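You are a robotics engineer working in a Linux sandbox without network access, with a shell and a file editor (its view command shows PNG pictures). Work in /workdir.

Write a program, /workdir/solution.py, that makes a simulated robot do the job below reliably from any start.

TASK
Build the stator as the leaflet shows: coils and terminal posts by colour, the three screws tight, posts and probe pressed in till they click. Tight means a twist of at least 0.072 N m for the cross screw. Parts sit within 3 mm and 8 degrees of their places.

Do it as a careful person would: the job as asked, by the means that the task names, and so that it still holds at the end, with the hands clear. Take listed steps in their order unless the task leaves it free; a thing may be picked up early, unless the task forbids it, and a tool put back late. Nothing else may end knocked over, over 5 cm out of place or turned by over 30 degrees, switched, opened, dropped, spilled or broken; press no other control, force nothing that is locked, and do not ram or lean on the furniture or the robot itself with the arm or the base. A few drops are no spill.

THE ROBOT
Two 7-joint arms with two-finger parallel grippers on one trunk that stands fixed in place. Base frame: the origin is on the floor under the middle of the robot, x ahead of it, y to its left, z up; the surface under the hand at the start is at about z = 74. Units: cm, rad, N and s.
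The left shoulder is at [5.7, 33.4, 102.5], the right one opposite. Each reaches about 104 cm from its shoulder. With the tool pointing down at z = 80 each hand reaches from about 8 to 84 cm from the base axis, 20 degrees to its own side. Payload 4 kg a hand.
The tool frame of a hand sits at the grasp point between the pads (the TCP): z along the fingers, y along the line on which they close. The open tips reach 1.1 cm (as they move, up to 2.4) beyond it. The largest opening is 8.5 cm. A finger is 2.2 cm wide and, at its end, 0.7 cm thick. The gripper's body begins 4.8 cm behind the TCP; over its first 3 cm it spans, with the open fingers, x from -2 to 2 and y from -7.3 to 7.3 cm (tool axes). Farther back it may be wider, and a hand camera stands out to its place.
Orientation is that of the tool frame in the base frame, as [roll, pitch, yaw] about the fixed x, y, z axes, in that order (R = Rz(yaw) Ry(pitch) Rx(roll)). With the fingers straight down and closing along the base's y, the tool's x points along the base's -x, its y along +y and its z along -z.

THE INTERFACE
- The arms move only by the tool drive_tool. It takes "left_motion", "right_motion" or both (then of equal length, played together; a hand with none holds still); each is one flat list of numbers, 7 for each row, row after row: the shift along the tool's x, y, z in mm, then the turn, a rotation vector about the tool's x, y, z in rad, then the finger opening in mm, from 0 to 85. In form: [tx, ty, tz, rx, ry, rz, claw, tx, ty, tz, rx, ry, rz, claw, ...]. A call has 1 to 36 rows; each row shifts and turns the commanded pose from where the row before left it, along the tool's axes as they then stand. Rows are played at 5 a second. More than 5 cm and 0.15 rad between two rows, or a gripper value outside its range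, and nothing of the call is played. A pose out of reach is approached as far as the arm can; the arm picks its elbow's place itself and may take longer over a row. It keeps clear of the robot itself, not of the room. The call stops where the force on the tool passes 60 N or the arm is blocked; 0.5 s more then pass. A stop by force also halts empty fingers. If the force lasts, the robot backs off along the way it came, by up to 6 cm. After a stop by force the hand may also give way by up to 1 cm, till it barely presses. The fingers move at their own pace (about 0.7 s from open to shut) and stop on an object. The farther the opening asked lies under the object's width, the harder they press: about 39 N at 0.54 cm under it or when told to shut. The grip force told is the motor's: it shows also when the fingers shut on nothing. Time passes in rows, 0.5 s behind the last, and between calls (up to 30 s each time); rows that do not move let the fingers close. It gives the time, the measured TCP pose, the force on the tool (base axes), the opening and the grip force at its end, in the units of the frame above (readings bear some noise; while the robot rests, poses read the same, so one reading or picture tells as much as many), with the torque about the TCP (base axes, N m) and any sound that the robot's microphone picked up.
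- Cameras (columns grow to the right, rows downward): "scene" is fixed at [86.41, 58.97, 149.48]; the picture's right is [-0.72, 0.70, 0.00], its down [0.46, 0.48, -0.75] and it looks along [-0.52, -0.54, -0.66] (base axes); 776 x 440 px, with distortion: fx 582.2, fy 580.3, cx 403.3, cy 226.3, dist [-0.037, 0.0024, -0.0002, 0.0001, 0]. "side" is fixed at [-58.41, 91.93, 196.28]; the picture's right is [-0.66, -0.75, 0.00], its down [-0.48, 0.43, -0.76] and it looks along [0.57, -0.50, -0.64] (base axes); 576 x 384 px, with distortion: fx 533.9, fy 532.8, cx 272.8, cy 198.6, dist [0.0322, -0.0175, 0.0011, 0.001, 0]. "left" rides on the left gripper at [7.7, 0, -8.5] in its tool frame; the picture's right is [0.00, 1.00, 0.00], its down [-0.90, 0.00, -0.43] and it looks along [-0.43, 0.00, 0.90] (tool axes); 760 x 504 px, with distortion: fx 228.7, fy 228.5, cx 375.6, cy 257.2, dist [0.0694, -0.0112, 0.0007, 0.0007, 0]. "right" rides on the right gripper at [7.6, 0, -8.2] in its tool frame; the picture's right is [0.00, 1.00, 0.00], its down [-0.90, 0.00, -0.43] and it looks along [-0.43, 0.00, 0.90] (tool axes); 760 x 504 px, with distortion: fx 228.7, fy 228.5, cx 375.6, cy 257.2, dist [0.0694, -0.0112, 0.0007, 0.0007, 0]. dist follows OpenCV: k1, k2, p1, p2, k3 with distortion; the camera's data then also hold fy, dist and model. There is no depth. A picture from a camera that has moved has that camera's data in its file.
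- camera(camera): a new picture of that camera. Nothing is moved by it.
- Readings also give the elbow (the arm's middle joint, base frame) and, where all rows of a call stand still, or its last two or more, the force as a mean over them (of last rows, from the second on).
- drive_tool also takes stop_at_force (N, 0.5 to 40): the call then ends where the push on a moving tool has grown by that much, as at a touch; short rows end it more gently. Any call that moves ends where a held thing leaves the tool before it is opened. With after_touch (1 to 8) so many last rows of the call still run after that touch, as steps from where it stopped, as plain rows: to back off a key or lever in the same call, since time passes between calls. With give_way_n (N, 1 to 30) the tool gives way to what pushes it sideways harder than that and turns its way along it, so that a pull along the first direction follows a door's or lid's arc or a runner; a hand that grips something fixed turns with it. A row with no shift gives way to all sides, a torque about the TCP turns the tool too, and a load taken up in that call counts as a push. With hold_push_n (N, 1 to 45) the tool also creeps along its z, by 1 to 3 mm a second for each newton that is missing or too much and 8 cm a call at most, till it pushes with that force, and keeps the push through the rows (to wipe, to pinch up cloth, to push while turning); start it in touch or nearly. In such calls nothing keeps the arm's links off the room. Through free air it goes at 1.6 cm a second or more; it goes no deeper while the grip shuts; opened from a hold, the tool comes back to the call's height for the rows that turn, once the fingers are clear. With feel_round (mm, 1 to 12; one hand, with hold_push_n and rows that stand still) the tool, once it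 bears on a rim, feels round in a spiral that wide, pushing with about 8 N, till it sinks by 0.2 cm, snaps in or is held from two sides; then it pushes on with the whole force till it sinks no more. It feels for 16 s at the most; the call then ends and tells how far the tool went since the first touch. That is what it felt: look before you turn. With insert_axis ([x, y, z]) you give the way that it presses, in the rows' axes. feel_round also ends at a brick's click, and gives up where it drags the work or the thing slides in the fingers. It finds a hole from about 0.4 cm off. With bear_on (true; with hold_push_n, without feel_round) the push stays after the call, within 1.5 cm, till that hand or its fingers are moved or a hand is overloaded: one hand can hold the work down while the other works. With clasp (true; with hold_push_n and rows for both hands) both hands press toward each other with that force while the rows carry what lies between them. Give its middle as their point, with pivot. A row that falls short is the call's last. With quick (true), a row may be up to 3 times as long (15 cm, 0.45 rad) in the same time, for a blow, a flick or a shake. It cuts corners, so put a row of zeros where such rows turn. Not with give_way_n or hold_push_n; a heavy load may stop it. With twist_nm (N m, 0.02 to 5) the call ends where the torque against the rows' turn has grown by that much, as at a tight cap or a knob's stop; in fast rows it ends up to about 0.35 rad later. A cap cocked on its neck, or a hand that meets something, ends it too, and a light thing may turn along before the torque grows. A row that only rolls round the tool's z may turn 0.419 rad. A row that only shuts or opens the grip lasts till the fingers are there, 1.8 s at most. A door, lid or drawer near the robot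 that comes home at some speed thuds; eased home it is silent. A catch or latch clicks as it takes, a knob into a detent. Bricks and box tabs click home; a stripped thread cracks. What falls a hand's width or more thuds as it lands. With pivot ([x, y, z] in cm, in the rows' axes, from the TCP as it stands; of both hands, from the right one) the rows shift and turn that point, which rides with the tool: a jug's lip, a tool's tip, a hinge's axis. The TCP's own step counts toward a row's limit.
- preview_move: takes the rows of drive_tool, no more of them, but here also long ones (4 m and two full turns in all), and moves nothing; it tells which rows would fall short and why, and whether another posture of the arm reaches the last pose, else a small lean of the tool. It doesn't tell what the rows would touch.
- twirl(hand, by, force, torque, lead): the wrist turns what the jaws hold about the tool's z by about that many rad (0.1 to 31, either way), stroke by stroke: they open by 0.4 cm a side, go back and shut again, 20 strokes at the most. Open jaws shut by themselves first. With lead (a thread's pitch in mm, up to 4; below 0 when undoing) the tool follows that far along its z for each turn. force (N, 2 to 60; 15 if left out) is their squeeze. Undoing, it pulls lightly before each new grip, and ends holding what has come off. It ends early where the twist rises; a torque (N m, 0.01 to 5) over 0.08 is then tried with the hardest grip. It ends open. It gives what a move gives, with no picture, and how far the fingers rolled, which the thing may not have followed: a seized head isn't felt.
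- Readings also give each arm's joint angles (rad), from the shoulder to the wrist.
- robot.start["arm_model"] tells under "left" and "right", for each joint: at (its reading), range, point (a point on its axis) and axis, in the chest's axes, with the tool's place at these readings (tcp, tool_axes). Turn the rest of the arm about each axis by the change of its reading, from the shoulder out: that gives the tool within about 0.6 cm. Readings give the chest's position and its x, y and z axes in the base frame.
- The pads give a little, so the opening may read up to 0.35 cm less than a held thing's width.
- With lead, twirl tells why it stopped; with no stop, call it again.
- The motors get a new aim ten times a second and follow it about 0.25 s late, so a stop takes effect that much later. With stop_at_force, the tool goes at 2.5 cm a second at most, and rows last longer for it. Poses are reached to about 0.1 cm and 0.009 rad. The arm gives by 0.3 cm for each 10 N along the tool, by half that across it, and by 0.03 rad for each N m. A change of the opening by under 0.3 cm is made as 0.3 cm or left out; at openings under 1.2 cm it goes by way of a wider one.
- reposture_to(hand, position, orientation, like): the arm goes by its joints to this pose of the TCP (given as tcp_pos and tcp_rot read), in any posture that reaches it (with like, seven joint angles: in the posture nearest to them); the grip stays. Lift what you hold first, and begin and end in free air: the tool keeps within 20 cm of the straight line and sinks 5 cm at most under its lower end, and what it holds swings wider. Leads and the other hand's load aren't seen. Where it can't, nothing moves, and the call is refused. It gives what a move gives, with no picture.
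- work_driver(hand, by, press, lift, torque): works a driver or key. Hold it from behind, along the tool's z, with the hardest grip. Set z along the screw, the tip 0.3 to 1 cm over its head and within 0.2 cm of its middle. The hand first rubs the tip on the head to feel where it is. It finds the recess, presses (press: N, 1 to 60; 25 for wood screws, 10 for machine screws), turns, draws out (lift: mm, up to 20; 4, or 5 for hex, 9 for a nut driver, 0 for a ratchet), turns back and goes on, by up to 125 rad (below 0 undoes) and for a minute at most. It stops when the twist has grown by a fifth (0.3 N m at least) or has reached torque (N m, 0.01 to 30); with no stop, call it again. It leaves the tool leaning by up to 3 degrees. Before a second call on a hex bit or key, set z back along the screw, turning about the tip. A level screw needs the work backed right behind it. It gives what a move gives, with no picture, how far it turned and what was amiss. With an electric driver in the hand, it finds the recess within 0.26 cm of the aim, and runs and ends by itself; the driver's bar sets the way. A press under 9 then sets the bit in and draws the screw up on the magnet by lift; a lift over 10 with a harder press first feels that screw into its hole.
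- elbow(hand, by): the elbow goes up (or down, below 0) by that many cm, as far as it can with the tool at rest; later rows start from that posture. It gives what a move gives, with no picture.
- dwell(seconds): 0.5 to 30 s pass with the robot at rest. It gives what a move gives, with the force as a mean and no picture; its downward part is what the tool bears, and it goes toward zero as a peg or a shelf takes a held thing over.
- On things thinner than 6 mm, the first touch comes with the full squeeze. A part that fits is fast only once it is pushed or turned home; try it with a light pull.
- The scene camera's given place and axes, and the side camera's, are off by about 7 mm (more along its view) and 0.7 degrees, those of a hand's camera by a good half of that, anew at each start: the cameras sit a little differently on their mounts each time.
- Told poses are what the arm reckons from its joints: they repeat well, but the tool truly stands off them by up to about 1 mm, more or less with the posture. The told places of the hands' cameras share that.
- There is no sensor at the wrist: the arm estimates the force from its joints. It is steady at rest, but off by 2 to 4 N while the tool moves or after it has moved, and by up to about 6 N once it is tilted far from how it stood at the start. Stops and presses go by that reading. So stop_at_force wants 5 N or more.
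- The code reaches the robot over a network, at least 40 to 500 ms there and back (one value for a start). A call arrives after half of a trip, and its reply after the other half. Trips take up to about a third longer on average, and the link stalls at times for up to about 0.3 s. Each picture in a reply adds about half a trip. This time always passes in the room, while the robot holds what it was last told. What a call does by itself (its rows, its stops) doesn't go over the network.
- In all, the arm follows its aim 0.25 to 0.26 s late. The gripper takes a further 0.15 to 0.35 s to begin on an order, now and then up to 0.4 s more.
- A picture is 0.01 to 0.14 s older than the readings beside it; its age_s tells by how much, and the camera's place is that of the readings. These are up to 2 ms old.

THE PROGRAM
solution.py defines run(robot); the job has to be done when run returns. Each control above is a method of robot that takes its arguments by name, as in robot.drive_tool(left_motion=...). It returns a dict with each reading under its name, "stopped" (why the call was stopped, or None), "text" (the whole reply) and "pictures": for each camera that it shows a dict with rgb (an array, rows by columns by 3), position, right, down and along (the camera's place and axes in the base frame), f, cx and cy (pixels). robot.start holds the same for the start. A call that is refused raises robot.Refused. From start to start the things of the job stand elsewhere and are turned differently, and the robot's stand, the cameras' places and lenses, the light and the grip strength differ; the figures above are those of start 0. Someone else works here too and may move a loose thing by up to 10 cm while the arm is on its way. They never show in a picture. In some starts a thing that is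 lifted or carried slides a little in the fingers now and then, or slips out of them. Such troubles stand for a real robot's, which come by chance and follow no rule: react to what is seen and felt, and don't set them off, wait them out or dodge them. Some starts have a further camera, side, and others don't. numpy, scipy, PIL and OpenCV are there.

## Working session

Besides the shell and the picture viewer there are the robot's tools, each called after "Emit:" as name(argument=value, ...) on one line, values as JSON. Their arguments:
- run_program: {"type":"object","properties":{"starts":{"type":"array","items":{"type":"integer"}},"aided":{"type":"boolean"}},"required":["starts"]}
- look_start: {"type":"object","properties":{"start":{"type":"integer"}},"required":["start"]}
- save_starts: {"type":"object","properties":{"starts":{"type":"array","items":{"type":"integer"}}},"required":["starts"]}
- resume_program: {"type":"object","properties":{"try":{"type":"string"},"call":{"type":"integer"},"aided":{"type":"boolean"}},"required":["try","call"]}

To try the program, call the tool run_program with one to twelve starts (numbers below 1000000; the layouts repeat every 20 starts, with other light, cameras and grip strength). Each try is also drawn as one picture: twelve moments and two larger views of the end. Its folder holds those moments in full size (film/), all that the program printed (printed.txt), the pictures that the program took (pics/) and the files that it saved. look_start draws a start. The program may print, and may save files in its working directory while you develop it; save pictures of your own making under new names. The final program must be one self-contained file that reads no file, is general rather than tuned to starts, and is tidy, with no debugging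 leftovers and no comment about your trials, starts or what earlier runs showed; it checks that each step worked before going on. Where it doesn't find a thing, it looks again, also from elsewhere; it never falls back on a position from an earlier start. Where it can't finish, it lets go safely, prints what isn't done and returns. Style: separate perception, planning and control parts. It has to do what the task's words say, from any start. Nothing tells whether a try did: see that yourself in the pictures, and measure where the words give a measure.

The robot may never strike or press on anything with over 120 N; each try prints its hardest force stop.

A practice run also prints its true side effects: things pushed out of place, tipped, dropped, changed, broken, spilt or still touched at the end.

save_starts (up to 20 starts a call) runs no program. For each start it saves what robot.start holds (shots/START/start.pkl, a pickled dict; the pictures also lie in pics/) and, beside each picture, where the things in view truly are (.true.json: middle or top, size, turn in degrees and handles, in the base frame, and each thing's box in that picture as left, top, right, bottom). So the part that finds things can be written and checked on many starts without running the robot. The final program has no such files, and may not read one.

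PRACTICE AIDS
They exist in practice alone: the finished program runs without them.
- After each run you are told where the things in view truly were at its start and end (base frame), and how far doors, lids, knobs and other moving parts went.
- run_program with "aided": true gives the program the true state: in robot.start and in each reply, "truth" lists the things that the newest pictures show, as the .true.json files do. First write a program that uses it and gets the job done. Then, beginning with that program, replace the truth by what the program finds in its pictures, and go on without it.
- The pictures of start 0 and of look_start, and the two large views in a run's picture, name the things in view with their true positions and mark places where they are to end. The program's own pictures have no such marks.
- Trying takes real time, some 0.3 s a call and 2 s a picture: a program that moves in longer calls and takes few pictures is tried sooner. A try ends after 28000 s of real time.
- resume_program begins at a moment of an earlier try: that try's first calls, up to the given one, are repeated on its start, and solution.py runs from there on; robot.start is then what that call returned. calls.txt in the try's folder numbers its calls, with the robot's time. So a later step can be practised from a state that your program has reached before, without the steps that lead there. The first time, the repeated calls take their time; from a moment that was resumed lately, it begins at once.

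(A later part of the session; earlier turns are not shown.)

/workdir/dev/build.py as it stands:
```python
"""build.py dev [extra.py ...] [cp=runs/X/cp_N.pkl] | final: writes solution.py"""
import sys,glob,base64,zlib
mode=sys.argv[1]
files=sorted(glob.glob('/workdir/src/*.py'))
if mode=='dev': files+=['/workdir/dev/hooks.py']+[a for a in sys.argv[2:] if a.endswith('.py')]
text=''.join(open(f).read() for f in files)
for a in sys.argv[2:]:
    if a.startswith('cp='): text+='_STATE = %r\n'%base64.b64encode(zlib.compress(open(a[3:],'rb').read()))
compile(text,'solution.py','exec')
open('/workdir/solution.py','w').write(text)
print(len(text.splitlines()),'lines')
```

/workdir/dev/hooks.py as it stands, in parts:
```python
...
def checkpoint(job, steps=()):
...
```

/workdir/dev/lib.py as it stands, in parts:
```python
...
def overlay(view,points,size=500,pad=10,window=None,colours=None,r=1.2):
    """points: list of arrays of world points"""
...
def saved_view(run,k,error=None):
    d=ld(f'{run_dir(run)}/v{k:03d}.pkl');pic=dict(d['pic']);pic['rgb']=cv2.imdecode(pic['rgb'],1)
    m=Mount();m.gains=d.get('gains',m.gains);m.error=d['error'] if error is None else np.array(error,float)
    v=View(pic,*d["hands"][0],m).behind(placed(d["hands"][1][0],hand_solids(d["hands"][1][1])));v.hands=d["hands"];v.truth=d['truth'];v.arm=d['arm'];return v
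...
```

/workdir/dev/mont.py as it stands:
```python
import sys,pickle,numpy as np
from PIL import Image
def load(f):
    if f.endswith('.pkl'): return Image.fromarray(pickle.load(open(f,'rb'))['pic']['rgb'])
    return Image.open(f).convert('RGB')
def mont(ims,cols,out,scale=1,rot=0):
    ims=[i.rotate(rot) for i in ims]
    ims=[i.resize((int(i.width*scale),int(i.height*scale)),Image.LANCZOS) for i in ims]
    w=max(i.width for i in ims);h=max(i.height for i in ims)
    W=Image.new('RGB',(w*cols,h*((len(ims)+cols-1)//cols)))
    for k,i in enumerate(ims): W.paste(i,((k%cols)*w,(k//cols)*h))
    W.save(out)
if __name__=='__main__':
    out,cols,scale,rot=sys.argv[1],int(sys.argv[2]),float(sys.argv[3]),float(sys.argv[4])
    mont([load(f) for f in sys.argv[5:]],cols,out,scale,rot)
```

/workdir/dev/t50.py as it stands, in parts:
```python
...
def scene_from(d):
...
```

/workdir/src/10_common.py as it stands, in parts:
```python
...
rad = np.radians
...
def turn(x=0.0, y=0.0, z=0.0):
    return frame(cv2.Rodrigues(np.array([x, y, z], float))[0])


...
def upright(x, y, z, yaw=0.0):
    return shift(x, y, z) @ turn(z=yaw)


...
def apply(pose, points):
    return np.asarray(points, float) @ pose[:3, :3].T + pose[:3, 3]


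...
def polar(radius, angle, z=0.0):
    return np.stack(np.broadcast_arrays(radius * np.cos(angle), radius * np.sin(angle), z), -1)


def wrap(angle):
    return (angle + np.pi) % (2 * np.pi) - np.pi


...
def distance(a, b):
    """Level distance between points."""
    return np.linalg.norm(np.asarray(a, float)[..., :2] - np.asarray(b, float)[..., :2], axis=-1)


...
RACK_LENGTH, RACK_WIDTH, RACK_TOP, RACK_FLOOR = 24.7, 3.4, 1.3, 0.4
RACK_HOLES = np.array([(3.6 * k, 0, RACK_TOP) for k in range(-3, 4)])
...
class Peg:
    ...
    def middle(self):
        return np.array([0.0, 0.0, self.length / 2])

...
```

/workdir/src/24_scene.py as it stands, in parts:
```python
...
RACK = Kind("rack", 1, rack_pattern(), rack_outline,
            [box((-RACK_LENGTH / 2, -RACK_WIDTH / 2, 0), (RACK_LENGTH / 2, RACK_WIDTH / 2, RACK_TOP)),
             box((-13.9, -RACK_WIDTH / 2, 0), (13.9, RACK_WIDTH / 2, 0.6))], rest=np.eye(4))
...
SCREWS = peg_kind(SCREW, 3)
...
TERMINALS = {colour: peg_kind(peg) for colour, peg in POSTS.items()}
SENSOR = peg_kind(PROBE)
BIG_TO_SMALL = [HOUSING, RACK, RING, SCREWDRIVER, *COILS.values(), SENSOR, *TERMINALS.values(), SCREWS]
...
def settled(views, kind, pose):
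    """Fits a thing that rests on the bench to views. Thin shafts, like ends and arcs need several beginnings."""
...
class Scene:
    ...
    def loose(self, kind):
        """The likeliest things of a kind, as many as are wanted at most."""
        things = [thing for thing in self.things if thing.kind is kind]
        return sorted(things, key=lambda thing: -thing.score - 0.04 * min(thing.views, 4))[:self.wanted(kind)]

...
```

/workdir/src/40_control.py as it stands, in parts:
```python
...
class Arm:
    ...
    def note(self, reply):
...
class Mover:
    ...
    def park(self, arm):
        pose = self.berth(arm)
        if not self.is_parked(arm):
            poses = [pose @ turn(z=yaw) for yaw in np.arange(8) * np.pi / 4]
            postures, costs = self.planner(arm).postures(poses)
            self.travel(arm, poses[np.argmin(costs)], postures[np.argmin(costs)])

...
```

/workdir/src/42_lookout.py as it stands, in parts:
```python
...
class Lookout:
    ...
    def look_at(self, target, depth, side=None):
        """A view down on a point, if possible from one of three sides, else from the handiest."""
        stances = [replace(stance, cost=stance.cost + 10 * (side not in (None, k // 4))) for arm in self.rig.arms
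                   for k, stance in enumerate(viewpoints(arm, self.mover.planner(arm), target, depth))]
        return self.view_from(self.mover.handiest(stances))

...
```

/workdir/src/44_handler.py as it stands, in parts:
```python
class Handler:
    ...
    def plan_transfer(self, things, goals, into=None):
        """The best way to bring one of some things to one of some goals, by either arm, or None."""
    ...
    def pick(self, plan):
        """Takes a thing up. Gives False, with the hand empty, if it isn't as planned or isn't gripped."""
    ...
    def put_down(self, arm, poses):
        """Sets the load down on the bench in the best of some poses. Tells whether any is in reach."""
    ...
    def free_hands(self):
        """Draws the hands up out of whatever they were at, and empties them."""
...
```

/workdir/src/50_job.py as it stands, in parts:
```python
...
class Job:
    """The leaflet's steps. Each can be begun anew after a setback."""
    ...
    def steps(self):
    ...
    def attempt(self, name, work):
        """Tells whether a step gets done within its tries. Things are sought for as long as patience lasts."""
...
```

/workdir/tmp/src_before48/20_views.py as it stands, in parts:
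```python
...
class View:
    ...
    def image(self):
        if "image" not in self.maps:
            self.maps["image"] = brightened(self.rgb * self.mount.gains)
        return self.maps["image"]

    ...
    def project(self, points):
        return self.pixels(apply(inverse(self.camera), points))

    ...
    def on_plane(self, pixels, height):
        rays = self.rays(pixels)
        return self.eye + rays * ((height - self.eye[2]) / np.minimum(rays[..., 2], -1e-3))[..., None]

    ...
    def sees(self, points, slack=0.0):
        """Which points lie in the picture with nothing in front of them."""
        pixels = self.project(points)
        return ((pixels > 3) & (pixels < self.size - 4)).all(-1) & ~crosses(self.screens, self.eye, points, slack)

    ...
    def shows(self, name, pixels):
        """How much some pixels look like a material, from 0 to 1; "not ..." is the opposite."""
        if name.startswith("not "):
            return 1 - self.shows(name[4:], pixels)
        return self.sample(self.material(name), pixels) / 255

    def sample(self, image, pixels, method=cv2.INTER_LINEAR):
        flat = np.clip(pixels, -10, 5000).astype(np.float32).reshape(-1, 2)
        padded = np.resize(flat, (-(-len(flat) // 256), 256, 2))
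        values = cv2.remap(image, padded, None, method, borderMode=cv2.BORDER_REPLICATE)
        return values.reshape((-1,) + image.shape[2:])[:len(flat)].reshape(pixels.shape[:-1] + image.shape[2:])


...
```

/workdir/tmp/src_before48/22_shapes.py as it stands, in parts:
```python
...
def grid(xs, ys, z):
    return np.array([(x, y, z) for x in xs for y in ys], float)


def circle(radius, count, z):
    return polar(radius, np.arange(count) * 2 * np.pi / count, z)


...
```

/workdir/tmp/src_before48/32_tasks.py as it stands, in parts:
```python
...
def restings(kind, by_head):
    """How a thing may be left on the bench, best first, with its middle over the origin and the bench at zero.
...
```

View /workdir/tmp/m.png

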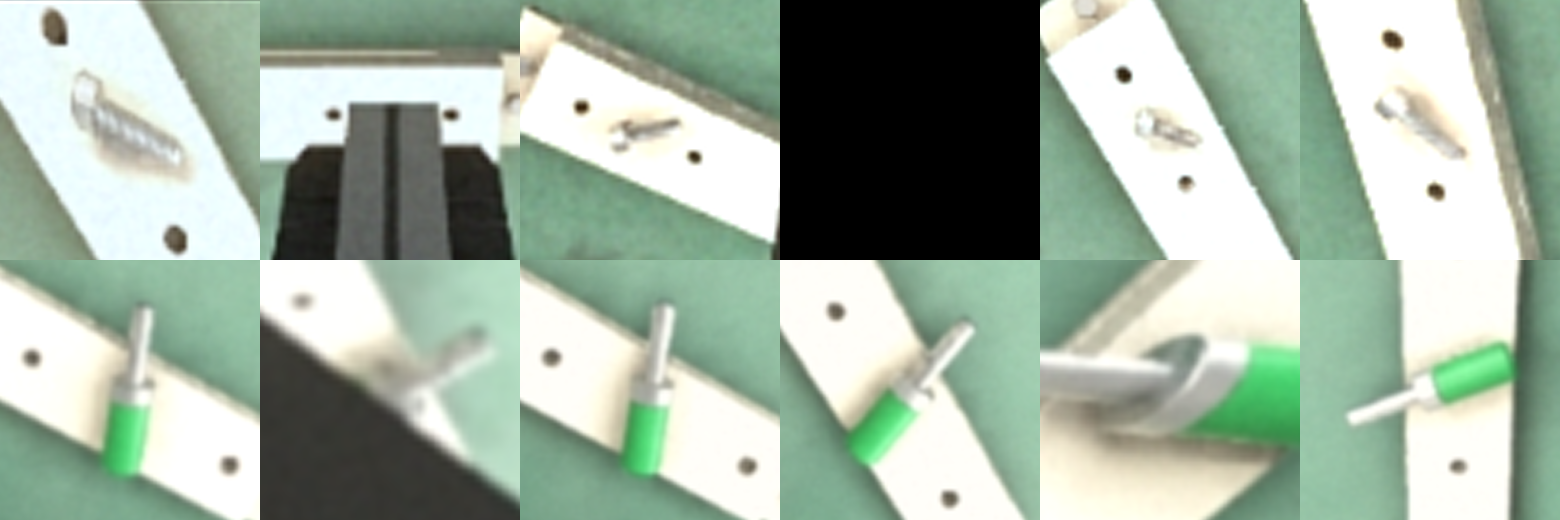

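```bash
cd /workdir; cat dev/exp/e16.py; cat > dev/exp/e20.py <<'E'


def run(robot):
    """Lay a screw, a post and the probe on the rack and look at them."""
    job = Job(robot)
    job.attempt(*job.steps()[0])
    checkpoint(job, job.steps()[1:])
    sc, h = job.scene, job.handler
    rng = np.random.default_rng(int(abs(robot.start["left_tcp_pos"][0]) * 1000))
    rack = sc.loose(RACK)[0]
    used = []
    for kind in (SCREWS, SCREWS, TERMINALS[rng.choice(list(TERMINALS))], SENSOR):
        try:
            things = [t for t in sc.loose(kind) if not t.stands and t.middle[2] < 75.2]
            if not things:
                continue
            poses = []
            for _ in range(30):
                x, y = rng.uniform(-11, 11), rng.uniform(-0.6, 0.6)
                p = apply(rack.pose, (x, y, RACK_TOP + 0.15))
                if all(distance(p, u) > 5.5 for u in used) and all(distance(p, t.middle) > 4 for k in BIG_TO_SMALL[7:] for t in sc.loose(k) if t.stands):
                    poses.append(upright(*p, rng.uniform(0, 6.28)) @ restings(kind, False)[0])
            for pose in poses:
                plan = h.plan_transfer(things, [pose])
                if plan:
                    break
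            else:
                continue
            if h.pick(plan) and h.put_down(plan.arm, [pose]):
                used.append(sc.things.pop().middle)
                note("LAID", kind.name, used[-1])
            h.free_hands()
        except Setback as e:
            note("EXP", e)
            with contextlib.suppress(Setback):
                h.free_hands()
    checkpoint(job, job.steps()[1:])
    for p in used:
        for depth, side, off in ((18, 0, 6), (12, 1, 0), (18, 2, 4), (10, 0, 0)):
            with contextlib.suppress(Setback):
                job.lookout.look_at(p + polar(off, rng.uniform(0, 6.28)), depth, side)
                note("VIEW", p)
    for arm in job.rig.arms:
        job.mover.park(arm)
    checkpoint(job, job.steps()[1:])
E
python dev/build.py dev dev/exp/e20.py
```

```text
_hop, _rng = Arm.hop, []
def _dropping(self, joints, goal=None, halvings=4):
    if not _rng: _rng.append(np.random.default_rng(int(abs(self.rig.robot.start["left_tcp_pos"][0] * 1000) + self.rig.robot.start["pictures"]["left"]["f"] * 100)))
    rng = _rng[0]
    if self.load and halvings == 4 and rng.random() < 0.05:
        part = rng.uniform(0, 0.85)
        if part > 0.15: _hop(self, self.joints + part * (joints - self.joints))
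        tools = self.kinematics.forward(np.linspace(self.joints, joints, 30))[2]
        way = unit(tools[1, :3, 3] - tools[0, :3, 3]) * rng.uniform(0.3, 1.5)
        way = way * min(1, np.linalg.norm(tools[-1, :3, 3] - tools[0, :3, 3]) / 6)
        note("TEST DROP", self.load.kind.name, self.held.middle)
        self.drive([shift(*way * k) @ self.pose for k in (1, 2, 3, 4)], self.gap + 1.5)
        self.grip(self.claw)
    return _hop(self, joints, goal, halvings)
Arm.hop = _dropping
3106 lines
```

Emit:
run_program(starts=[20,21,24,33,35,37,38,39], aided=true)

```text
start 20: the program ran to its end; ended at 324 s after 101 calls; force stops 0; side effects: none; picture: runs/049_start20/film.png
truly, at the start (base frame, cm): stator housing middle [41.1, 1.2, 77.3], turned -26.0 degrees; red stator coil middle [33.6, 17.3, 77.1], turned 15.0 degrees; yellow stator coil middle [57.7, 25.7, 77.1], turned -81.0 degrees; blue stator coil middle [33.5, 44.4, 77.1], turned 132.0 degrees; red stator coil middle [48.4, 30.8, 77.1], turned 9.0 degrees; yellow stator coil middle [42.5, 20.5, 77.1], turned -7.0 degrees; blue stator coil middle [33.8, 27.3, 77.1], turned 22.0 degrees; connection ring middle [32.1, -24.6, 74.9], turned -97.0 degrees; cross screw middle [39.9, -12.3, 74.3], turned 153.0 degrees; cross screw middle [61.2, -3.7, 74.3], turned -24.0 degrees; cross screw middle [59.2, -7.5, 74.4], turned 104.0 degrees; red terminal post middle [53.0, -31.6, 76.1], turned -90.0 degrees; yellow terminal post middle [53.0, -35.2, 76.1], turned -90.0 degrees; blue terminal post middle [56.1, -16.5, 74.7], turned 87.0 degrees; temperature probe middle [57.9, -25.8, 74.7], turned 16.0 degrees; leaflet middle [77.1, -10.7, 87.3], turned -82.0 degrees
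truly, at the end (base frame, cm): stator housing middle [41.1, 1.2, 77.3], turned -26.0 degrees; red stator coil middle [33.6, 17.3, 77.1], turned 15.0 degrees; yellow stator coil middle [57.7, 25.7, 77.1], turned -81.0 degrees; blue stator coil middle [33.5, 44.4, 77.1], turned 132.0 degrees; red stator coil middle [48.4, 30.8, 77.1], turned 9.0 degrees; yellow stator coil middle [42.5, 20.5, 77.1], turned -7.0 degrees; blue stator coil middle [33.8, 27.3, 77.1], turned 22.0 degrees; connection ring middle [32.1, -24.6, 74.9], turned -97.0 degrees; cross screw middle [52.5, -19.8, 75.5], turned -107.0 degrees; cross screw middle [61.2, -3.7, 74.3], turned -24.0 degrees; cross screw middle [52.2, -25.4, 75.5], turned 109.0 degrees; red terminal post middle [53.0, -31.6, 76.1], turned -90.0 degrees; yellow terminal post middle [53.0, -35.2, 76.1], turned -90.0 degrees; blue terminal post middle [56.1, -16.5, 74.7], turned 87.0 degrees; temperature probe middle [57.9, -25.8, 74.7], turned 16.0 degrees; cross screwdriver middle [35.6, -41.2, 75.5], turned -16.0 degrees

start 21: the program ran to its end; ended at 342 s after 129 calls; force stops 0; side effects: none; picture: runs/049_start21/film.png
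truly, at the start (base frame, cm): stator housing middle [57.5, 10.5, 77.3], turned 82.0 degrees; red stator coil middle [37.7, 19.1, 77.1], turned 167.0 degrees; yellow stator coil middle [67.7, 33.3, 77.1], turned -82.0 degrees; blue stator coil middle [39.4, 36.8, 77.1], turned 17.0 degrees; red stator coil middle [65.8, 40.9, 77.1], turned 110.0 degrees; yellow stator coil middle [56.0, 25.1, 77.1], turned -18.0 degrees; blue stator coil middle [51.1, 31.7, 77.1], turned 61.0 degrees; connection ring middle [41.8, -8.2, 74.9], turned 16.0 degrees; cross screw middle [57.1, -10.6, 74.4], turned -111.0 degrees; cross screw middle [57.5, -17.2, 74.3], turned -54.0 degrees; cross screw middle [69.6, -24.9, 74.3], turned 50.0 degrees; red terminal post middle [63.0, -30.2, 76.1], turned -139.0 degrees; yellow terminal post middle [75.5, -25.0, 74.7], turned 152.0 degrees; blue terminal post middle [68.0, -31.6, 74.7], turned 118.0 degrees; temperature probe middle [55.2, -36.3, 74.7], turned 60.0 degrees; cross screwdriver middle [47.8, -27.3, 75.5], turned -1.0 degrees
truly, at the end (base frame, cm): stator housing middle [57.5, 10.5, 77.3], turned 82.0 degrees; red stator coil middle [37.7, 19.1, 77.1], turned 167.0 degrees; yellow stator coil middle [67.7, 33.3, 77.1], turned -82.0 degrees; blue stator coil middle [39.4, 36.8, 77.1], turned 17.0 degrees; red stator coil middle [65.8, 40.9, 77.1], turned 110.0 degrees; yellow stator coil middle [56.0, 25.1, 77.1], turned -18.0 degrees; blue stator coil middle [51.1, 31.7, 77.1], turned 61.0 degrees; connection ring middle [41.8, -8.2, 74.9], turned 16.0 degrees; cross screw middle [62.6, -12.6, 75.5], turned -17.0 degrees; cross screw middle [62.1, -19.2, 75.5], turned 107.0 degrees; red terminal post middle [63.0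, -30.2, 76.1], turned -139.0 degrees; yellow terminal post middle [75.5, -25.0, 74.7], turned 152.0 degrees; blue terminal post middle [63.4, -25.7, 75.9], turned -47.0 degrees; temperature probe middle [55.2, -36.3, 74.7], turned 60.0 degrees; cross screwdriver middle [47.8, -27.3, 75.5], turned -1.0 degrees

start 24: the program ran to its end; ended at 377 s after 144 calls; force stops 0; side effects: none; picture: runs/049_start24/film.png
truly, at the start (base frame, cm): stator housing middle [34.0, 9.2, 77.3], turned 179.0 degrees; red stator coil middle [38.6, 28.3, 77.1], turned 100.0 degrees; yellow stator coil middle [52.5, 20.2, 77.1], turned 53.0 degrees; blue stator coil middle [34.3, 35.7, 77.1], turned 140.0 degrees; red stator coil middle [49.4, 34.7, 77.1], turned -53.0 degrees; yellow stator coil middle [50.7, 12.4, 77.1], turned -73.0 degrees; blue stator coil middle [27.9, 23.2, 77.1], turned 156.0 degrees; connection ring middle [31.3, -20.8, 74.9], turned 10.0 degrees; cross screw middle [45.9, 0.3, 74.3], turned 18.0 degrees; cross screw middle [48.8, 1.4, 74.3], turned -111.0 degrees; cross screw middle [53.1, -23.3, 74.3], turned -134.0 degrees; red terminal post middle [59.8, -24.3, 74.7], turned -73.0 degrees; yellow terminal post middle [41.5, -22.1, 74.7], turned -96.0 degrees; blue terminal post middle [59.2, -19.2, 74.7], turned -87.0 degrees; temperature probe middle [61.2, -34.0, 74.7], turned -58.0 degrees; cross screwdriver middle [32.7, -31.9, 75.5], turned -2.0 degrees
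truly, at the end (base frame, cm): stator housing middle [34.0, 9.2, 77.3], turned 179.0 degrees; red stator coil middle [38.6, 28.3, 77.1], turned 100.0 degrees; yellow stator coil middle [52.5, 20.2, 77.1], turned 53.0 degrees; blue stator coil middle [34.3, 35.7, 77.1], turned 140.0 degrees; red stator coil middle [49.4, 34.7, 77.1], turned -53.0 degrees; yellow stator coil middle [50.7, 12.4, 77.1], turned -73.0 degrees; blue stator coil middle [27.9, 23.2, 77.1], turned 156.0 degrees; connection ring middle [31.3, -20.8, 74.9], turned 10.0 degrees; cross screw middle [41.6, -19.6, 74.3], turned 86.0 degrees; cross screw middle [48.8, 1.4, 74.3], turned -111.0 degrees; cross screw middle [48.3, -28.3, 75.5], turned -68.0 degrees; red terminal post middle [48.6, -14.3, 75.9], turned -89.0 degrees; yellow terminal post middle [41.5, -22.1, 74.7], turned -96.0 degrees; blue terminal post middle [59.2, -19.2, 74.7], turned -87.0 degrees; temperature probe middle [48.2, -20.8, 75.9], turned 151.0 degrees; cross screwdriver middle [32.7, -31.9, 75.5], turned -2.0 degrees

start 33: the program ran to its end; ended at 329 s after 118 calls; force stops 0; side effects: none; picture: runs/049_start33/film.png
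truly, at the start (base frame, cm): stator housing middle [29.3, 4.2, 77.3], turned 169.0 degrees; red stator coil middle [42.0, 12.6, 77.1], turned 154.0 degrees; yellow stator coil middle [44.8, 34.7, 77.1], turned -61.0 degrees; blue stator coil middle [33.0, 47.3, 77.1], turned -59.0 degrees; red stator coil middle [45.6, 44.2, 77.1], turned -19.0 degrees; yellow stator coil middle [41.9, 28.0, 77.1], turned -162.0 degrees; blue stator coil middle [23.8, 34.1, 77.1], turned -128.0 degrees; connection ring middle [28.5, -15.8, 74.9], turned 25.0 degrees; cross screw middle [39.4, -8.3, 74.3], turned 93.0 degrees; cross screw middle [48.0, -15.8, 75.4], turned -90.0 degrees; cross screw middle [40.9, -25.9, 74.3], turned 14.0 degrees; red terminal post middle [42.0, -22.1, 74.7], turned -2.0 degrees; yellow terminal post middle [62.6, -25.3, 74.7], turned -72.0 degrees; blue terminal post middle [56.8, -20.9, 74.7], turned -48.0 degrees; temperature probe middle [46.0, -40.8, 74.7], turned 68.0 degrees; leaflet middle [63.4, 6.9, 87.3], turned -85.0 degrees
truly, at the end (base frame, cm): stator housing middle [29.3, 4.2, 77.3], turned 169.0 degrees; red stator coil middle [42.0, 12.6, 77.1], turned 154.0 degrees; yellow stator coil middle [44.8, 34.7, 77.1], turned -61.0 degrees; blue stator coil middle [33.0, 47.3, 77.1], turned -59.0 degrees; red stator coil middle [45.6, 44.2, 77.1], turned -19.0 degrees; yellow stator coil middle [41.9, 28.0, 77.1], turned -162.0 degrees; blue stator coil middle [23.8, 34.1, 77.1], turned -128.0 degrees; connection ring middle [28.5, -15.8, 74.9], turned 25.0 degrees; cross screw middle [47.5, -23.4, 75.5], turned -18.0 degrees; cross screw middle [48.0, -15.8, 75.4], turned -90.0 degrees; cross screw middle [34.6, -22.5, 74.3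], turned 28.0 degrees; red terminal post middle [42.0, -22.1, 74.7], turned -2.0 degrees; yellow terminal post middle [62.6, -25.3, 74.7], turned -72.0 degrees; blue terminal post middle [56.8, -20.9, 74.7], turned -48.0 degrees; temperature probe middle [48.3, -33.7, 75.9], turned 107.0 degrees; cross screwdriver middle [30.7, -35.1, 75.5], turned 0.0 degrees

start 35: the program ran to its end; ended at 333 s after 133 calls; force stops 0; side effects: none; picture: runs/049_start35/film.png
truly, at the start (base frame, cm): stator housing middle [48.2, 1.8, 77.3], turned -113.0 degrees; red stator coil middle [36.7, 20.8, 77.1], turned 36.0 degrees; yellow stator coil middle [53.7, 18.1, 77.1], turned 35.0 degrees; blue stator coil middle [31.3, 50.2, 77.1], turned -22.0 degrees; red stator coil middle [32.7, 37.6, 77.1], turned 107.0 degrees; yellow stator coil middle [46.2, 23.6, 77.1], turned -160.0 degrees; blue stator coil middle [40.8, 31.2, 77.1], turned -90.0 degrees; connection ring middle [36.2, -21.0, 74.9], turned 172.0 degrees; cross screw middle [61.4, 2.0, 74.3], turned 21.0 degrees; cross screw middle [63.1, -12.9, 74.3], turned 3.0 degrees; cross screw middle [63.7, -4.8, 74.3], turned -17.0 degrees; red terminal post middle [62.6, -26.9, 74.7], turned -71.0 degrees; yellow terminal post middle [69.3, -23.0, 74.7], turned 4.0 degrees; blue terminal post middle [63.6, -21.2, 74.7], turned 22.0 degrees; temperature probe middle [51.4, -39.4, 74.7], turned 73.0 degrees; leaflet middle [76.7, 5.6, 87.3], turned -93.0 degrees
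truly, at the end (base frame, cm): stator housing middle [48.2, 1.8, 77.3], turned -113.0 degrees; red stator coil middle [36.7, 20.8, 77.1], turned 36.0 degrees; yellow stator coil middle [53.7, 18.1, 77.1], turned 35.0 degrees; blue stator coil middle [31.3, 50.2, 77.1], turned -22.0 degrees; red stator coil middle [32.7, 37.6, 77.1], turned 107.0 degrees; yellow stator coil middle [46.2, 23.6, 77.1], turned -160.0 degrees; blue stator coil middle [40.8, 31.2, 77.1], turned -90.0 degrees; connection ring middle [36.2, -21.0, 74.9], turned 172.0 degrees; cross screw middle [52.3, -13.9, 75.5], turned 0.0 degrees; cross screw middle [53.4, -31.2, 75.5], turned -103.0 degrees; cross screw middle [63.7, -4.8, 74.3], turned -17.0 degrees; red terminal post middle [53.9, -21.4, 75.9], turned -21.0 degrees; yellow terminal post middle [69.3, -23.0, 74.7], turned 4.0 degrees; blue terminal post middle [63.6, -21.2, 74.7], turned 22.0 degrees; temperature probe middle [51.4, -39.4, 74.7], turned 73.0 degrees; cross screwdriver middle [37.9, -34.7, 75.5], turned 6.0 degrees

start 37: the program ran to its end; ended at 275 s after 106 calls; force stops 0; side effects: none; picture: runs/049_start37/film.png
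truly, at the start (base frame, cm): stator housing middle [56.9, 1.6, 77.3], turned -16.0 degrees; red stator coil middle [44.7, 14.9, 77.1], turned -134.0 degrees; yellow stator coil middle [56.1, 29.1, 77.1], turned 110.0 degrees; blue stator coil middle [38.9, 41.0, 77.1], turned 0.0 degrees; red stator coil middle [61.7, 41.9, 77.1], turned 63.0 degrees; yellow stator coil middle [41.4, 8.0, 77.1], turned 31.0 degrees; blue stator coil middle [45.0, 29.0, 77.1], turned -112.0 degrees; connection ring middle [43.4, -16.9, 74.9], turned 20.0 degrees; cross screw middle [72.8, -17.4, 74.3], turned -104.0 degrees; cross screw middle [71.0, -11.4, 74.3], turned 30.0 degrees; cross screw middle [67.8, -19.7, 74.4], turned 118.0 degrees; red terminal post middle [50.9, -35.3, 74.7], turned 171.0 degrees; yellow terminal post middle [45.3, -42.4, 74.7], turned -56.0 degrees; blue terminal post middle [63.0, -23.0, 76.1], turned -90.0 degrees; temperature probe middle [68.9, -36.6, 74.7], turned 141.0 degrees; cross screwdriver middle [50.4, -29.0, 75.5], turned 1.0 degrees
truly, at the end (base frame, cm): stator housing middle [56.9, 1.6, 77.3], turned -16.0 degrees; red stator coil middle [44.7, 14.9, 77.1], turned -134.0 degrees; yellow stator coil middle [56.1, 29.1, 77.1], turned 110.0 degrees; blue stator coil middle [38.9, 41.0, 77.1], turned 0.0 degrees; red stator coil middle [61.7, 41.9, 77.1], turned 63.0 degrees; yellow stator coil middle [41.4, 8.0, 77.1], turned 31.0 degrees; blue stator coil middle [45.0, 29.0, 77.1], turned -112.0 degrees; connection ring middle [43.4, -16.9, 74.9], turned 20.0 degrees; cross screw middle [72.8, -17.4, 74.3], turned -104.0 degrees; cross screw middle [62.8, -28.9, 75.5], turned 10.0 degrees; cross screw middle [62.7, -15.6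, 75.5], turned -10.0 degrees; red terminal post middle [50.9, -35.3, 74.7], turned 171.0 degrees; yellow terminal post middle [45.3, -42.4, 74.7], turned -56.0 degrees; blue terminal post middle [63.0, -23.0, 76.1], turned -90.0 degrees; temperature probe middle [68.9, -36.6, 74.7], turned 141.0 degrees; cross screwdriver middle [50.4, -29.0, 75.5], turned 1.0 degrees

start 38: the program ran to its end; ended at 322 s after 124 calls; force stops 0; side effects: none; picture: runs/049_start38/film.png
truly, at the start (base frame, cm): stator housing middle [57.5, -9.9, 77.3], turned 175.0 degrees; red stator coil middle [43.2, -4.3, 77.1], turned 62.0 degrees; yellow stator coil middle [67.4, 14.2, 77.1], turned 33.0 degrees; blue stator coil middle [54.9, 28.0, 77.1], turned -65.0 degrees; red stator coil middle [57.5, 19.5, 77.1], turned -134.0 degrees; yellow stator coil middle [63.5, 3.6, 77.1], turned -67.0 degrees; blue stator coil middle [43.0, 5.3, 77.1], turned -28.0 degrees; connection ring middle [38.0, -29.9, 74.9], turned -71.0 degrees; cross screw middle [70.8, -13.9, 74.3], turned -48.0 degrees; cross screw middle [58.1, -32.4, 74.3], turned -112.0 degrees; cross screw middle [69.2, -29.1, 74.3], turned -39.0 degrees; red terminal post middle [73.2, -45.5, 74.7], turned 41.0 degrees; yellow terminal post middle [71.5, -50.5, 74.7], turned -109.0 degrees; blue terminal post middle [57.4, -37.0, 74.7], turned -163.0 degrees; temperature probe middle [67.2, -58.9, 74.7], turned -89.0 degrees; cross screwdriver middle [46.4, -46.2, 75.5], turned -8.0 degrees
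truly, at the end (base frame, cm): stator housing middle [57.5, -9.9, 77.3], turned 175.0 degrees; red stator coil middle [43.2, -4.3, 77.1], turned 62.0 degrees; yellow stator coil middle [67.4, 14.2, 77.1], turned 33.0 degrees; blue stator coil middle [54.9, 28.0, 77.1], turned -65.0 degrees; red stator coil middle [57.5, 19.5, 77.1], turned -134.0 degrees; yellow stator coil middle [63.5, 3.6, 77.1], turned -67.0 degrees; blue stator coil middle [43.0, 5.3, 77.1], turned -28.0 degrees; connection ring middle [38.0, -29.9, 74.9], turned -71.0 degrees; cross screw middle [70.8, -13.9, 74.3], turned -48.0 degrees; cross screw middle [63.1, -36.0, 75.5], turned -143.0 degrees; cross screw middle [63.1, -43.8, 75.5], turned -77.0 degrees; red terminal post middle [63.4, -29.9, 75.9], turned 65.0 degrees; yellow terminal post middle [71.5, -50.5, 74.7], turned -109.0 degrees; blue terminal post middle [57.4, -37.0, 74.7], turned -163.0 degrees; temperature probe middle [67.2, -58.9, 74.7], turned -89.0 degrees; cross screwdriver middle [46.4, -46.2, 75.5], turned -8.0 degrees

start 39: the program ran to its end; ended at 350 s after 132 calls; force stops 0; side effects: none; picture: runs/049_start39/film.png
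truly, at the start (base frame, cm): stator housing middle [62.7, 6.9, 77.3], turned -101.0 degrees; red stator coil middle [43.9, 12.2, 77.1], turned -130.0 degrees; yellow stator coil middle [66.0, 23.1, 77.1], turned 44.0 degrees; blue stator coil middle [53.9, 28.6, 77.1], turned 21.0 degrees; red stator coil middle [55.8, 37.8, 77.1], turned -9.0 degrees; yellow stator coil middle [54.0, 18.9, 77.1], turned -105.0 degrees; blue stator coil middle [45.4, 27.6, 77.1], turned 109.0 degrees; connection ring middle [44.0, -17.3, 74.9], turned 69.0 degrees; cross screw middle [52.4, -4.5, 74.3], turned -5.0 degrees; cross screw middle [57.3, -12.2, 74.3], turned -172.0 degrees; cross screw middle [70.6, -11.8, 74.3], turned 72.0 degrees; red terminal post middle [76.0, -15.0, 74.7], turned 173.0 degrees; yellow terminal post middle [81.0, -22.2, 74.7], turned -74.0 degrees; blue terminal post middle [67.8, -20.0, 74.7], turned -87.0 degrees; temperature probe middle [68.3, -36.3, 74.7], turned -51.0 degrees; cross screwdriver middle [45.4, -35.4, 75.5], turned 18.0 degrees
truly, at the end (base frame, cm): stator housing middle [62.7, 6.9, 77.3], turned -101.0 degrees; red stator coil middle [43.9, 12.2, 77.1], turned -130.0 degrees; yellow stator coil middle [66.0, 23.1, 77.1], turned 44.0 degrees; blue stator coil middle [53.9, 28.6, 77.1], turned 21.0 degrees; red stator coil middle [55.8, 37.8, 77.1], turned -9.0 degrees; yellow stator coil middle [54.0, 18.9, 77.1], turned -105.0 degrees; blue stator coil middle [45.4, 27.6, 77.1], turned 109.0 degrees; connection ring middle [44.0, -17.3, 74.9], turned 69.0 degrees; cross screw middle [52.4, -4.5, 74.3], turned -5.0 degrees; cross screw middle [63.4, -25.7, 75.5], turned -72.0 degrees; cross screw middle [62.6, -14.6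, 75.5], turned 75.0 degrees; red terminal post middle [76.0, -15.0, 74.7], turned 173.0 degrees; yellow terminal post middle [81.0, -22.2, 74.7], turned -74.0 degrees; blue terminal post middle [64.0, -32.5, 75.9], turned -19.0 degrees; temperature probe middle [68.3, -36.3, 74.7], turned -51.0 degrees; cross screwdriver middle [45.4, -35.4, 75.5], turned 18.0 degrees
```

```bash
cd /workdir; ls runs | tail -9; grep -h -E "LAID|EXP" runs/049_start*/log.txt | cut -c1-100; cd dev; cat > t75.py <<'E'
from lib import *
rows=[]
for d in sorted(glob.glob('/workdir/runs/049_start*')):
    cps=sorted(glob.glob(d+'/cp_*.pkl'),key=lambda f:int(f.split('cp_')[1][:-4]))
    for f in sorted(glob.glob(d+'/v*.pkl')):
        k=int(f[-7:-4])
        if k<15: continue
        v=saved_view(d,k)
        for t in v.truth:
            c=np.array(t['centre'])
            if any(w in t['name'] for w in ('post','probe')) or t['name']=='cross screw':
                if 75.2<c[2]<77.5 and np.linalg.norm(c-v.eye)<32 and v.sees(c[None]+circle(1.2,8,0),0.2).all():
                    rows.append(dict(d=d,k=k,t=t,range=np.linalg.norm(c-v.eye)))
pickle.dump(rows,open('/workdir/tmp/rackviews.pkl','wb'))
print(Counter((r['t']['name'][-5:],r['t']['tilt']>45) for r in rows))
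sel=[r for r in rows if r['t']['name']=='cross screw']
ly=[r for r in sel if r['t']['tilt']>45]; st=[r for r in sel if r['t']['tilt']<45]
ims=[]
for r in [ly[i] for i in np.linspace(0,len(ly)-1,20).astype(int)]+[st[i] for i in np.linspace(0,len(st)-1,4).astype(int)]:
    v=saved_view(r['d'],r['k']); p=np.array(r['t']['centre']); uv=v.project(p); q=2.6*229/r['range']
    ims.append(overlay(v,[],190,window=(*(uv-q),*(uv+q))))
mont(ims,8,'/workdir/tmp/m.png')
E
OMP_NUM_THREADS=1 python t75.py
```

```text
048_start65
049_start20
049_start21
049_start24
049_start33
049_start35
049_start37
049_start38
049_start39
[64 t=215 v15] LAID screw [ 52.24 -25.51  75.8 ]
[83 t=264 v16] LAID screw [ 52.41 -19.87  75.8 ]
[68 t=188 v15] LAID screw [ 62.15 -19.24  75.79]
[84 t=226 v16] LAID screw [ 62.43 -12.67  75.79]
[103 t=264 v17] LAID blue post [ 62.96 -25.33  76.16]
[68 t=201 v15] LAID screw [ 48.35 -28.3   75.79]
[81 t=223 v16] EXP the screw has got away
[100 t=267 v17] LAID red post [ 48.57 -13.74  76.15]
[118 t=307 v18] LAID probe [ 48.24 -20.85  76.15]
[64 t=203 v15] LAID screw [ 47.54 -23.39  75.78]
[100 t=274 v18] LAID probe [ 48.3  -33.72  76.15]
[67 t=180 v15] LAID screw [ 52.33 -13.66  75.77]
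[88 t=220 v16] LAID screw [ 53.41 -31.21  75.77]
[107 t=256 v17] LAID red post [ 53.37 -21.29  76.14]
[68 t=187 v15] LAID screw [ 62.6  -15.54  75.8 ]
[88 t=219 v16] LAID screw [ 62.8  -28.74  75.79]
[64 t=177 v15] LAID screw [ 62.96 -35.9   75.78]
[82 t=212 v16] LAID screw [ 63.05 -43.78  75.78]
[98 t=242 v17] LAID red post [ 63.22 -30.31  76.14]
[70 t=208 v15] LAID screw [ 63.35 -25.71  75.78]
[88 t=242 v16] LAID screw [ 62.68 -14.59  75.8 ]
[106 t=272 v17] LAID blue post [ 63.55 -32.34  76.16]
Counter({('screw', True): 126, (' post', True): 47, (' post', False): 29, ('probe', True): 19, ('screw', False): 6})
```

View /workdir/tmp/m.png

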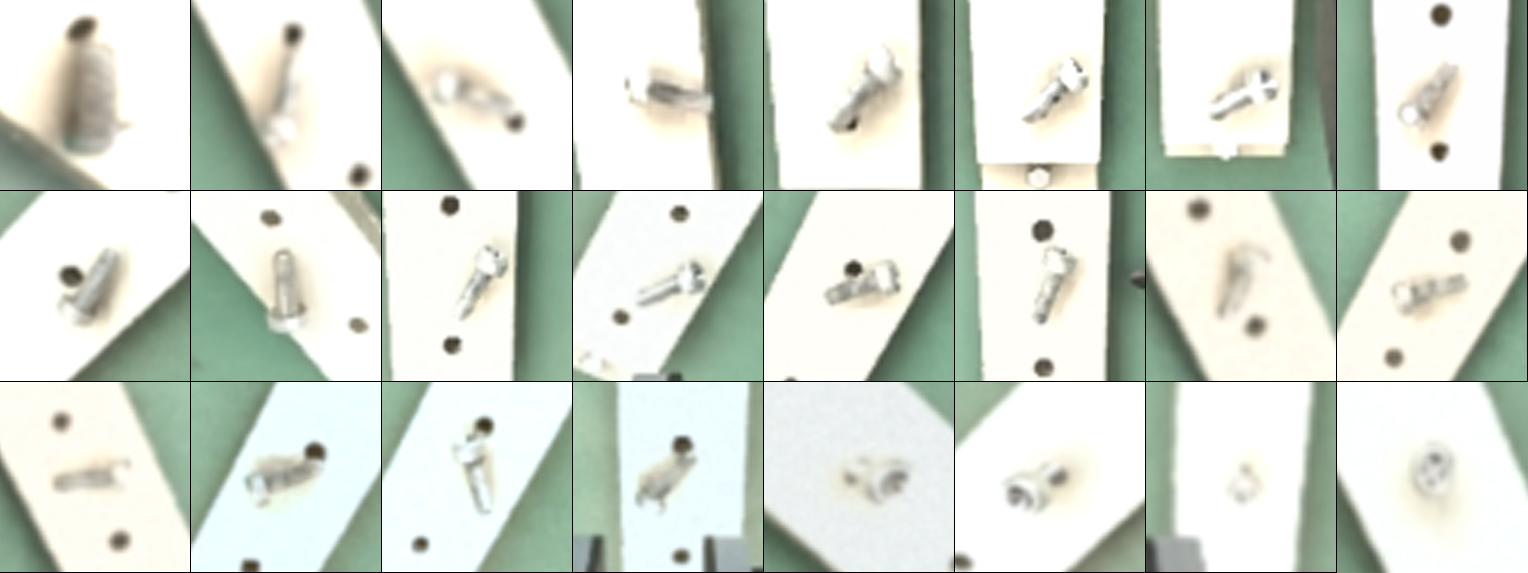

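```bash
cd /workdir/dev; cat > t76.py <<'E'
from t50 import *
def streaks(view,rack,thr,ch):
    local=grid(np.arange(-11.9,12,0.1),np.arange(-1.4,1.45,0.1),RACK_TOP+0.15).reshape(239,-1,3)
    spots=apply(rack,local); pix=view.project(spots)
    grey=view.sample(view.image[...,ch].copy(),pix)
    top=view.on_plane(pix,rack[2,3]+RACK_TOP)
    free=view.sees(spots,0.3)&(np.linalg.norm(spots-view.eye,axis=-1)<30)&(distance(top[...,None,:],apply(rack,RACK_HOLES)).min(-1)>0.45)&(view.shows('bench',pix)<0.3)
    if free.sum()<300: return []
    dim=np.where(free,1-grey/np.percentile(grey[free],70),0)
    n,lab=cv2.connectedComponents((cv2.GaussianBlur(dim,(0,0),1.2)>thr).astype(np.uint8))
    out=[]
    for k in range(1,n):
        pts,w=spots[lab==k],np.maximum(dim[lab==k],1e-3)
        if len(pts)<15: continue
        c=np.average(pts,0,w); val,vec=np.linalg.eigh(np.cov(pts[:,:2].T,aweights=w))
        out.append((c,np.arctan2(*vec[::-1,1]),np.sqrt(val[::-1]),w.sum()/100))
    return out
if __name__=='__main__':
  print(grid(np.arange(2),np.arange(3),0))
  data=[]
  for d in sorted(glob.glob('/workdir/runs/049_start*')):
    sc=scene_from(d)
    for f in sorted(glob.glob(d+'/v*.pkl')):
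        k=int(f[-7:-4])
        if k<9: continue
        v=saved_view(d,k); rack=sc.loose(RACK)[0].pose
        if not (np.linalg.norm(apply(rack,RACK_HOLES)-v.eye,axis=1)<30).any(): continue
        fr=settled([v],RACK,rack); 
        data.append((d,k,v,fr.pose if fr.share>.5 else rack))
  for thr,ch in ((0.06,1),(0.09,1),(0.09,2),(0.13,2)):
    T=[];F=[];miss=0
    for d,k,v,rack in data:
        bl=streaks(v,rack,thr,ch)
        ts=[t for t in v.truth if 75.2<t['centre'][2]<77.5 and 'driver' not in t['name']]
        for t in ts:
            c=np.array(t['centre'])
            if t['name']=='cross screw' and t['tilt']>45 and 14<np.linalg.norm(c-v.eye)<27 and v.sees(c[None]+circle(1.2,8,0),0.2).all():
                b=min(bl,key=lambda b:distance(b[0],c),default=None)
                if b is None or distance(b[0],c)>1: miss+=1; continue
                e=apply(turn(z=-rad(t['yaw'])),b[0]-c)
                T.append((abs(e[0]),abs(e[1]),abs(np.degrees(wrap(2*(b[1]-rad(t['yaw'])))/2)),*b[2],b[3]))
        for b in bl:
            t=min(ts,key=lambda t:distance(t['centre'],b[0]),default=None)
            near=t and distance(t['centre'],b[0])<(1.2 if t['name']=='cross screw' and t['tilt']>45 else 3.5)
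            if not near: F.append(('none',*b[2].round(2),round(b[3],2),d[-2:],k))
            elif t['name']=='cross screw' and t['tilt']<45: F.append(('stand',*b[2].round(2),round(b[3],2)))
    print(thr,ch,'n',len(T),'miss',miss); print(np.percentile(T,[0,5,50,90,100],axis=0)); print(len(F),[tuple(float(x) if isinstance(x,np.floating) else x for x in f) for f in F if f[3]>.05 and f[2]>.1][:14])
E
OMP_NUM_THREADS=1 python t76.py
```

```text
[[0. 0. 0.]
 [0. 1. 0.]
 [0. 2. 0.]
 [1. 0. 0.]
 [1. 1. 0.]
 [1. 2. 0.]]
0.06 1 n 69 miss 1
[[ 0.002  0.003 13.486  0.354  0.144  0.129]
 [ 0.023  0.01  16.581  0.425  0.183  0.21 ]
 [ 0.141  0.086 57.126  0.525  0.26   0.377]
 [ 0.297  0.242 72.731  0.618  0.377  0.624]
 [ 0.412  0.377 88.171  0.738  0.427  0.887]]
17 [('none', 2.49, 0.43, 2.119999885559082, '20', 16), ('none', 0.35, 0.12, 0.3100000023841858, '24', 15), ('stand', 0.25, 0.17, 0.11999999731779099), ('stand', 0.31, 0.23, 0.1899999976158142), ('stand', 0.44, 0.24, 0.15000000596046448), ('stand', 0.27, 0.16, 0.09000000357627869), ('stand', 0.27, 0.18, 0.10000000149011612), ('none', 0.14, 0.12, 0.09000000357627869, '35', 10), ('none', 0.37, 0.15, 0.17000000178813934, '37', 22)]
0.09 1 n 70 miss 0
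[[ 0.006  0.006 13.073  0.273  0.124  0.106]
 [ 0.026  0.009 17.137  0.363  0.163  0.159]
 [ 0.135  0.089 56.743  0.502  0.238  0.361]
 [ 0.295  0.262 76.218  0.598  0.356  0.626]
 [ 0.441  0.395 86.263  0.686  0.41   1.108]]
14 [('none', 0.35, 0.12, 0.3100000023841858, '24', 15), ('stand', 0.23, 0.16, 0.10999999940395355), ('stand', 0.28, 0.2, 0.17000000178813934), ('stand', 0.27, 0.14, 0.10000000149011612), ('stand', 0.24, 0.13, 0.07999999821186066), ('stand', 0.24, 0.16, 0.09000000357627869), ('none', 0.14, 0.12, 0.09000000357627869, '35', 10), ('none', 0.35, 0.14, 0.1599999964237213, '37', 22)]
0.09 2 n 70 miss 0
[[ 0.004  0.    14.705  0.284  0.147  0.135]
 [ 0.027  0.016 19.291  0.441  0.203  0.233]
 [ 0.173  0.081 55.886  0.556  0.296  0.569]
 [ 0.319  0.281 72.764  0.66   0.396  0.784]
 [ 0.532  0.384 89.803  0.778  0.615  1.425]]
19 [('none', 0.37, 0.14, 0.3499999940395355, '24', 15), ('none', 0.5, 0.19, 0.07999999821186066, '24', 15), ('none', 0.21, 0.11, 0.05999999865889549, '24', 23), ('stand', 0.25, 0.17, 0.14000000059604645), ('stand', 0.59, 0.28, 0.28999999165534973), ('stand', 0.52, 0.27, 0.23000000417232513), ('stand', 0.49, 0.25, 0.1599999964237213), ('stand', 0.55, 0.26, 0.17000000178813934), ('none', 0.14, 0.13, 0.10999999940395355, '35', 10), ('none', 0.39, 0.15, 0.18000000715255737, '37', 22), ('none', 1.24, 0.47, 1.399999976158142, '39', 25)]
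0.13 2 n 70 miss 0
[[ 0.01   0.    13.021  0.246  0.119  0.116]
 [ 0.031  0.005 21.059  0.374  0.173  0.183]
 [ 0.169  0.092 53.696  0.514  0.272  0.517]
 [ 0.329  0.275 80.693  0.612  0.363  0.71 ]
 [ 0.473  0.402 88.676  0.721  0.461  1.157]]
14 [('none', 0.36, 0.13, 0.3400000035762787, '24', 15), ('stand', 0.24, 0.15, 0.11999999731779099), ('stand', 0.35, 0.19, 0.20000000298023224), ('stand', 0.45, 0.23, 0.17000000178813934), ('stand', 0.24, 0.13, 0.09000000357627869), ('stand', 0.26, 0.15, 0.10000000149011612), ('none', 0.14, 0.12, 0.10999999940395355, '35', 10), ('none', 0.36, 0.13, 0.17000000178813934, '37', 22)]
```

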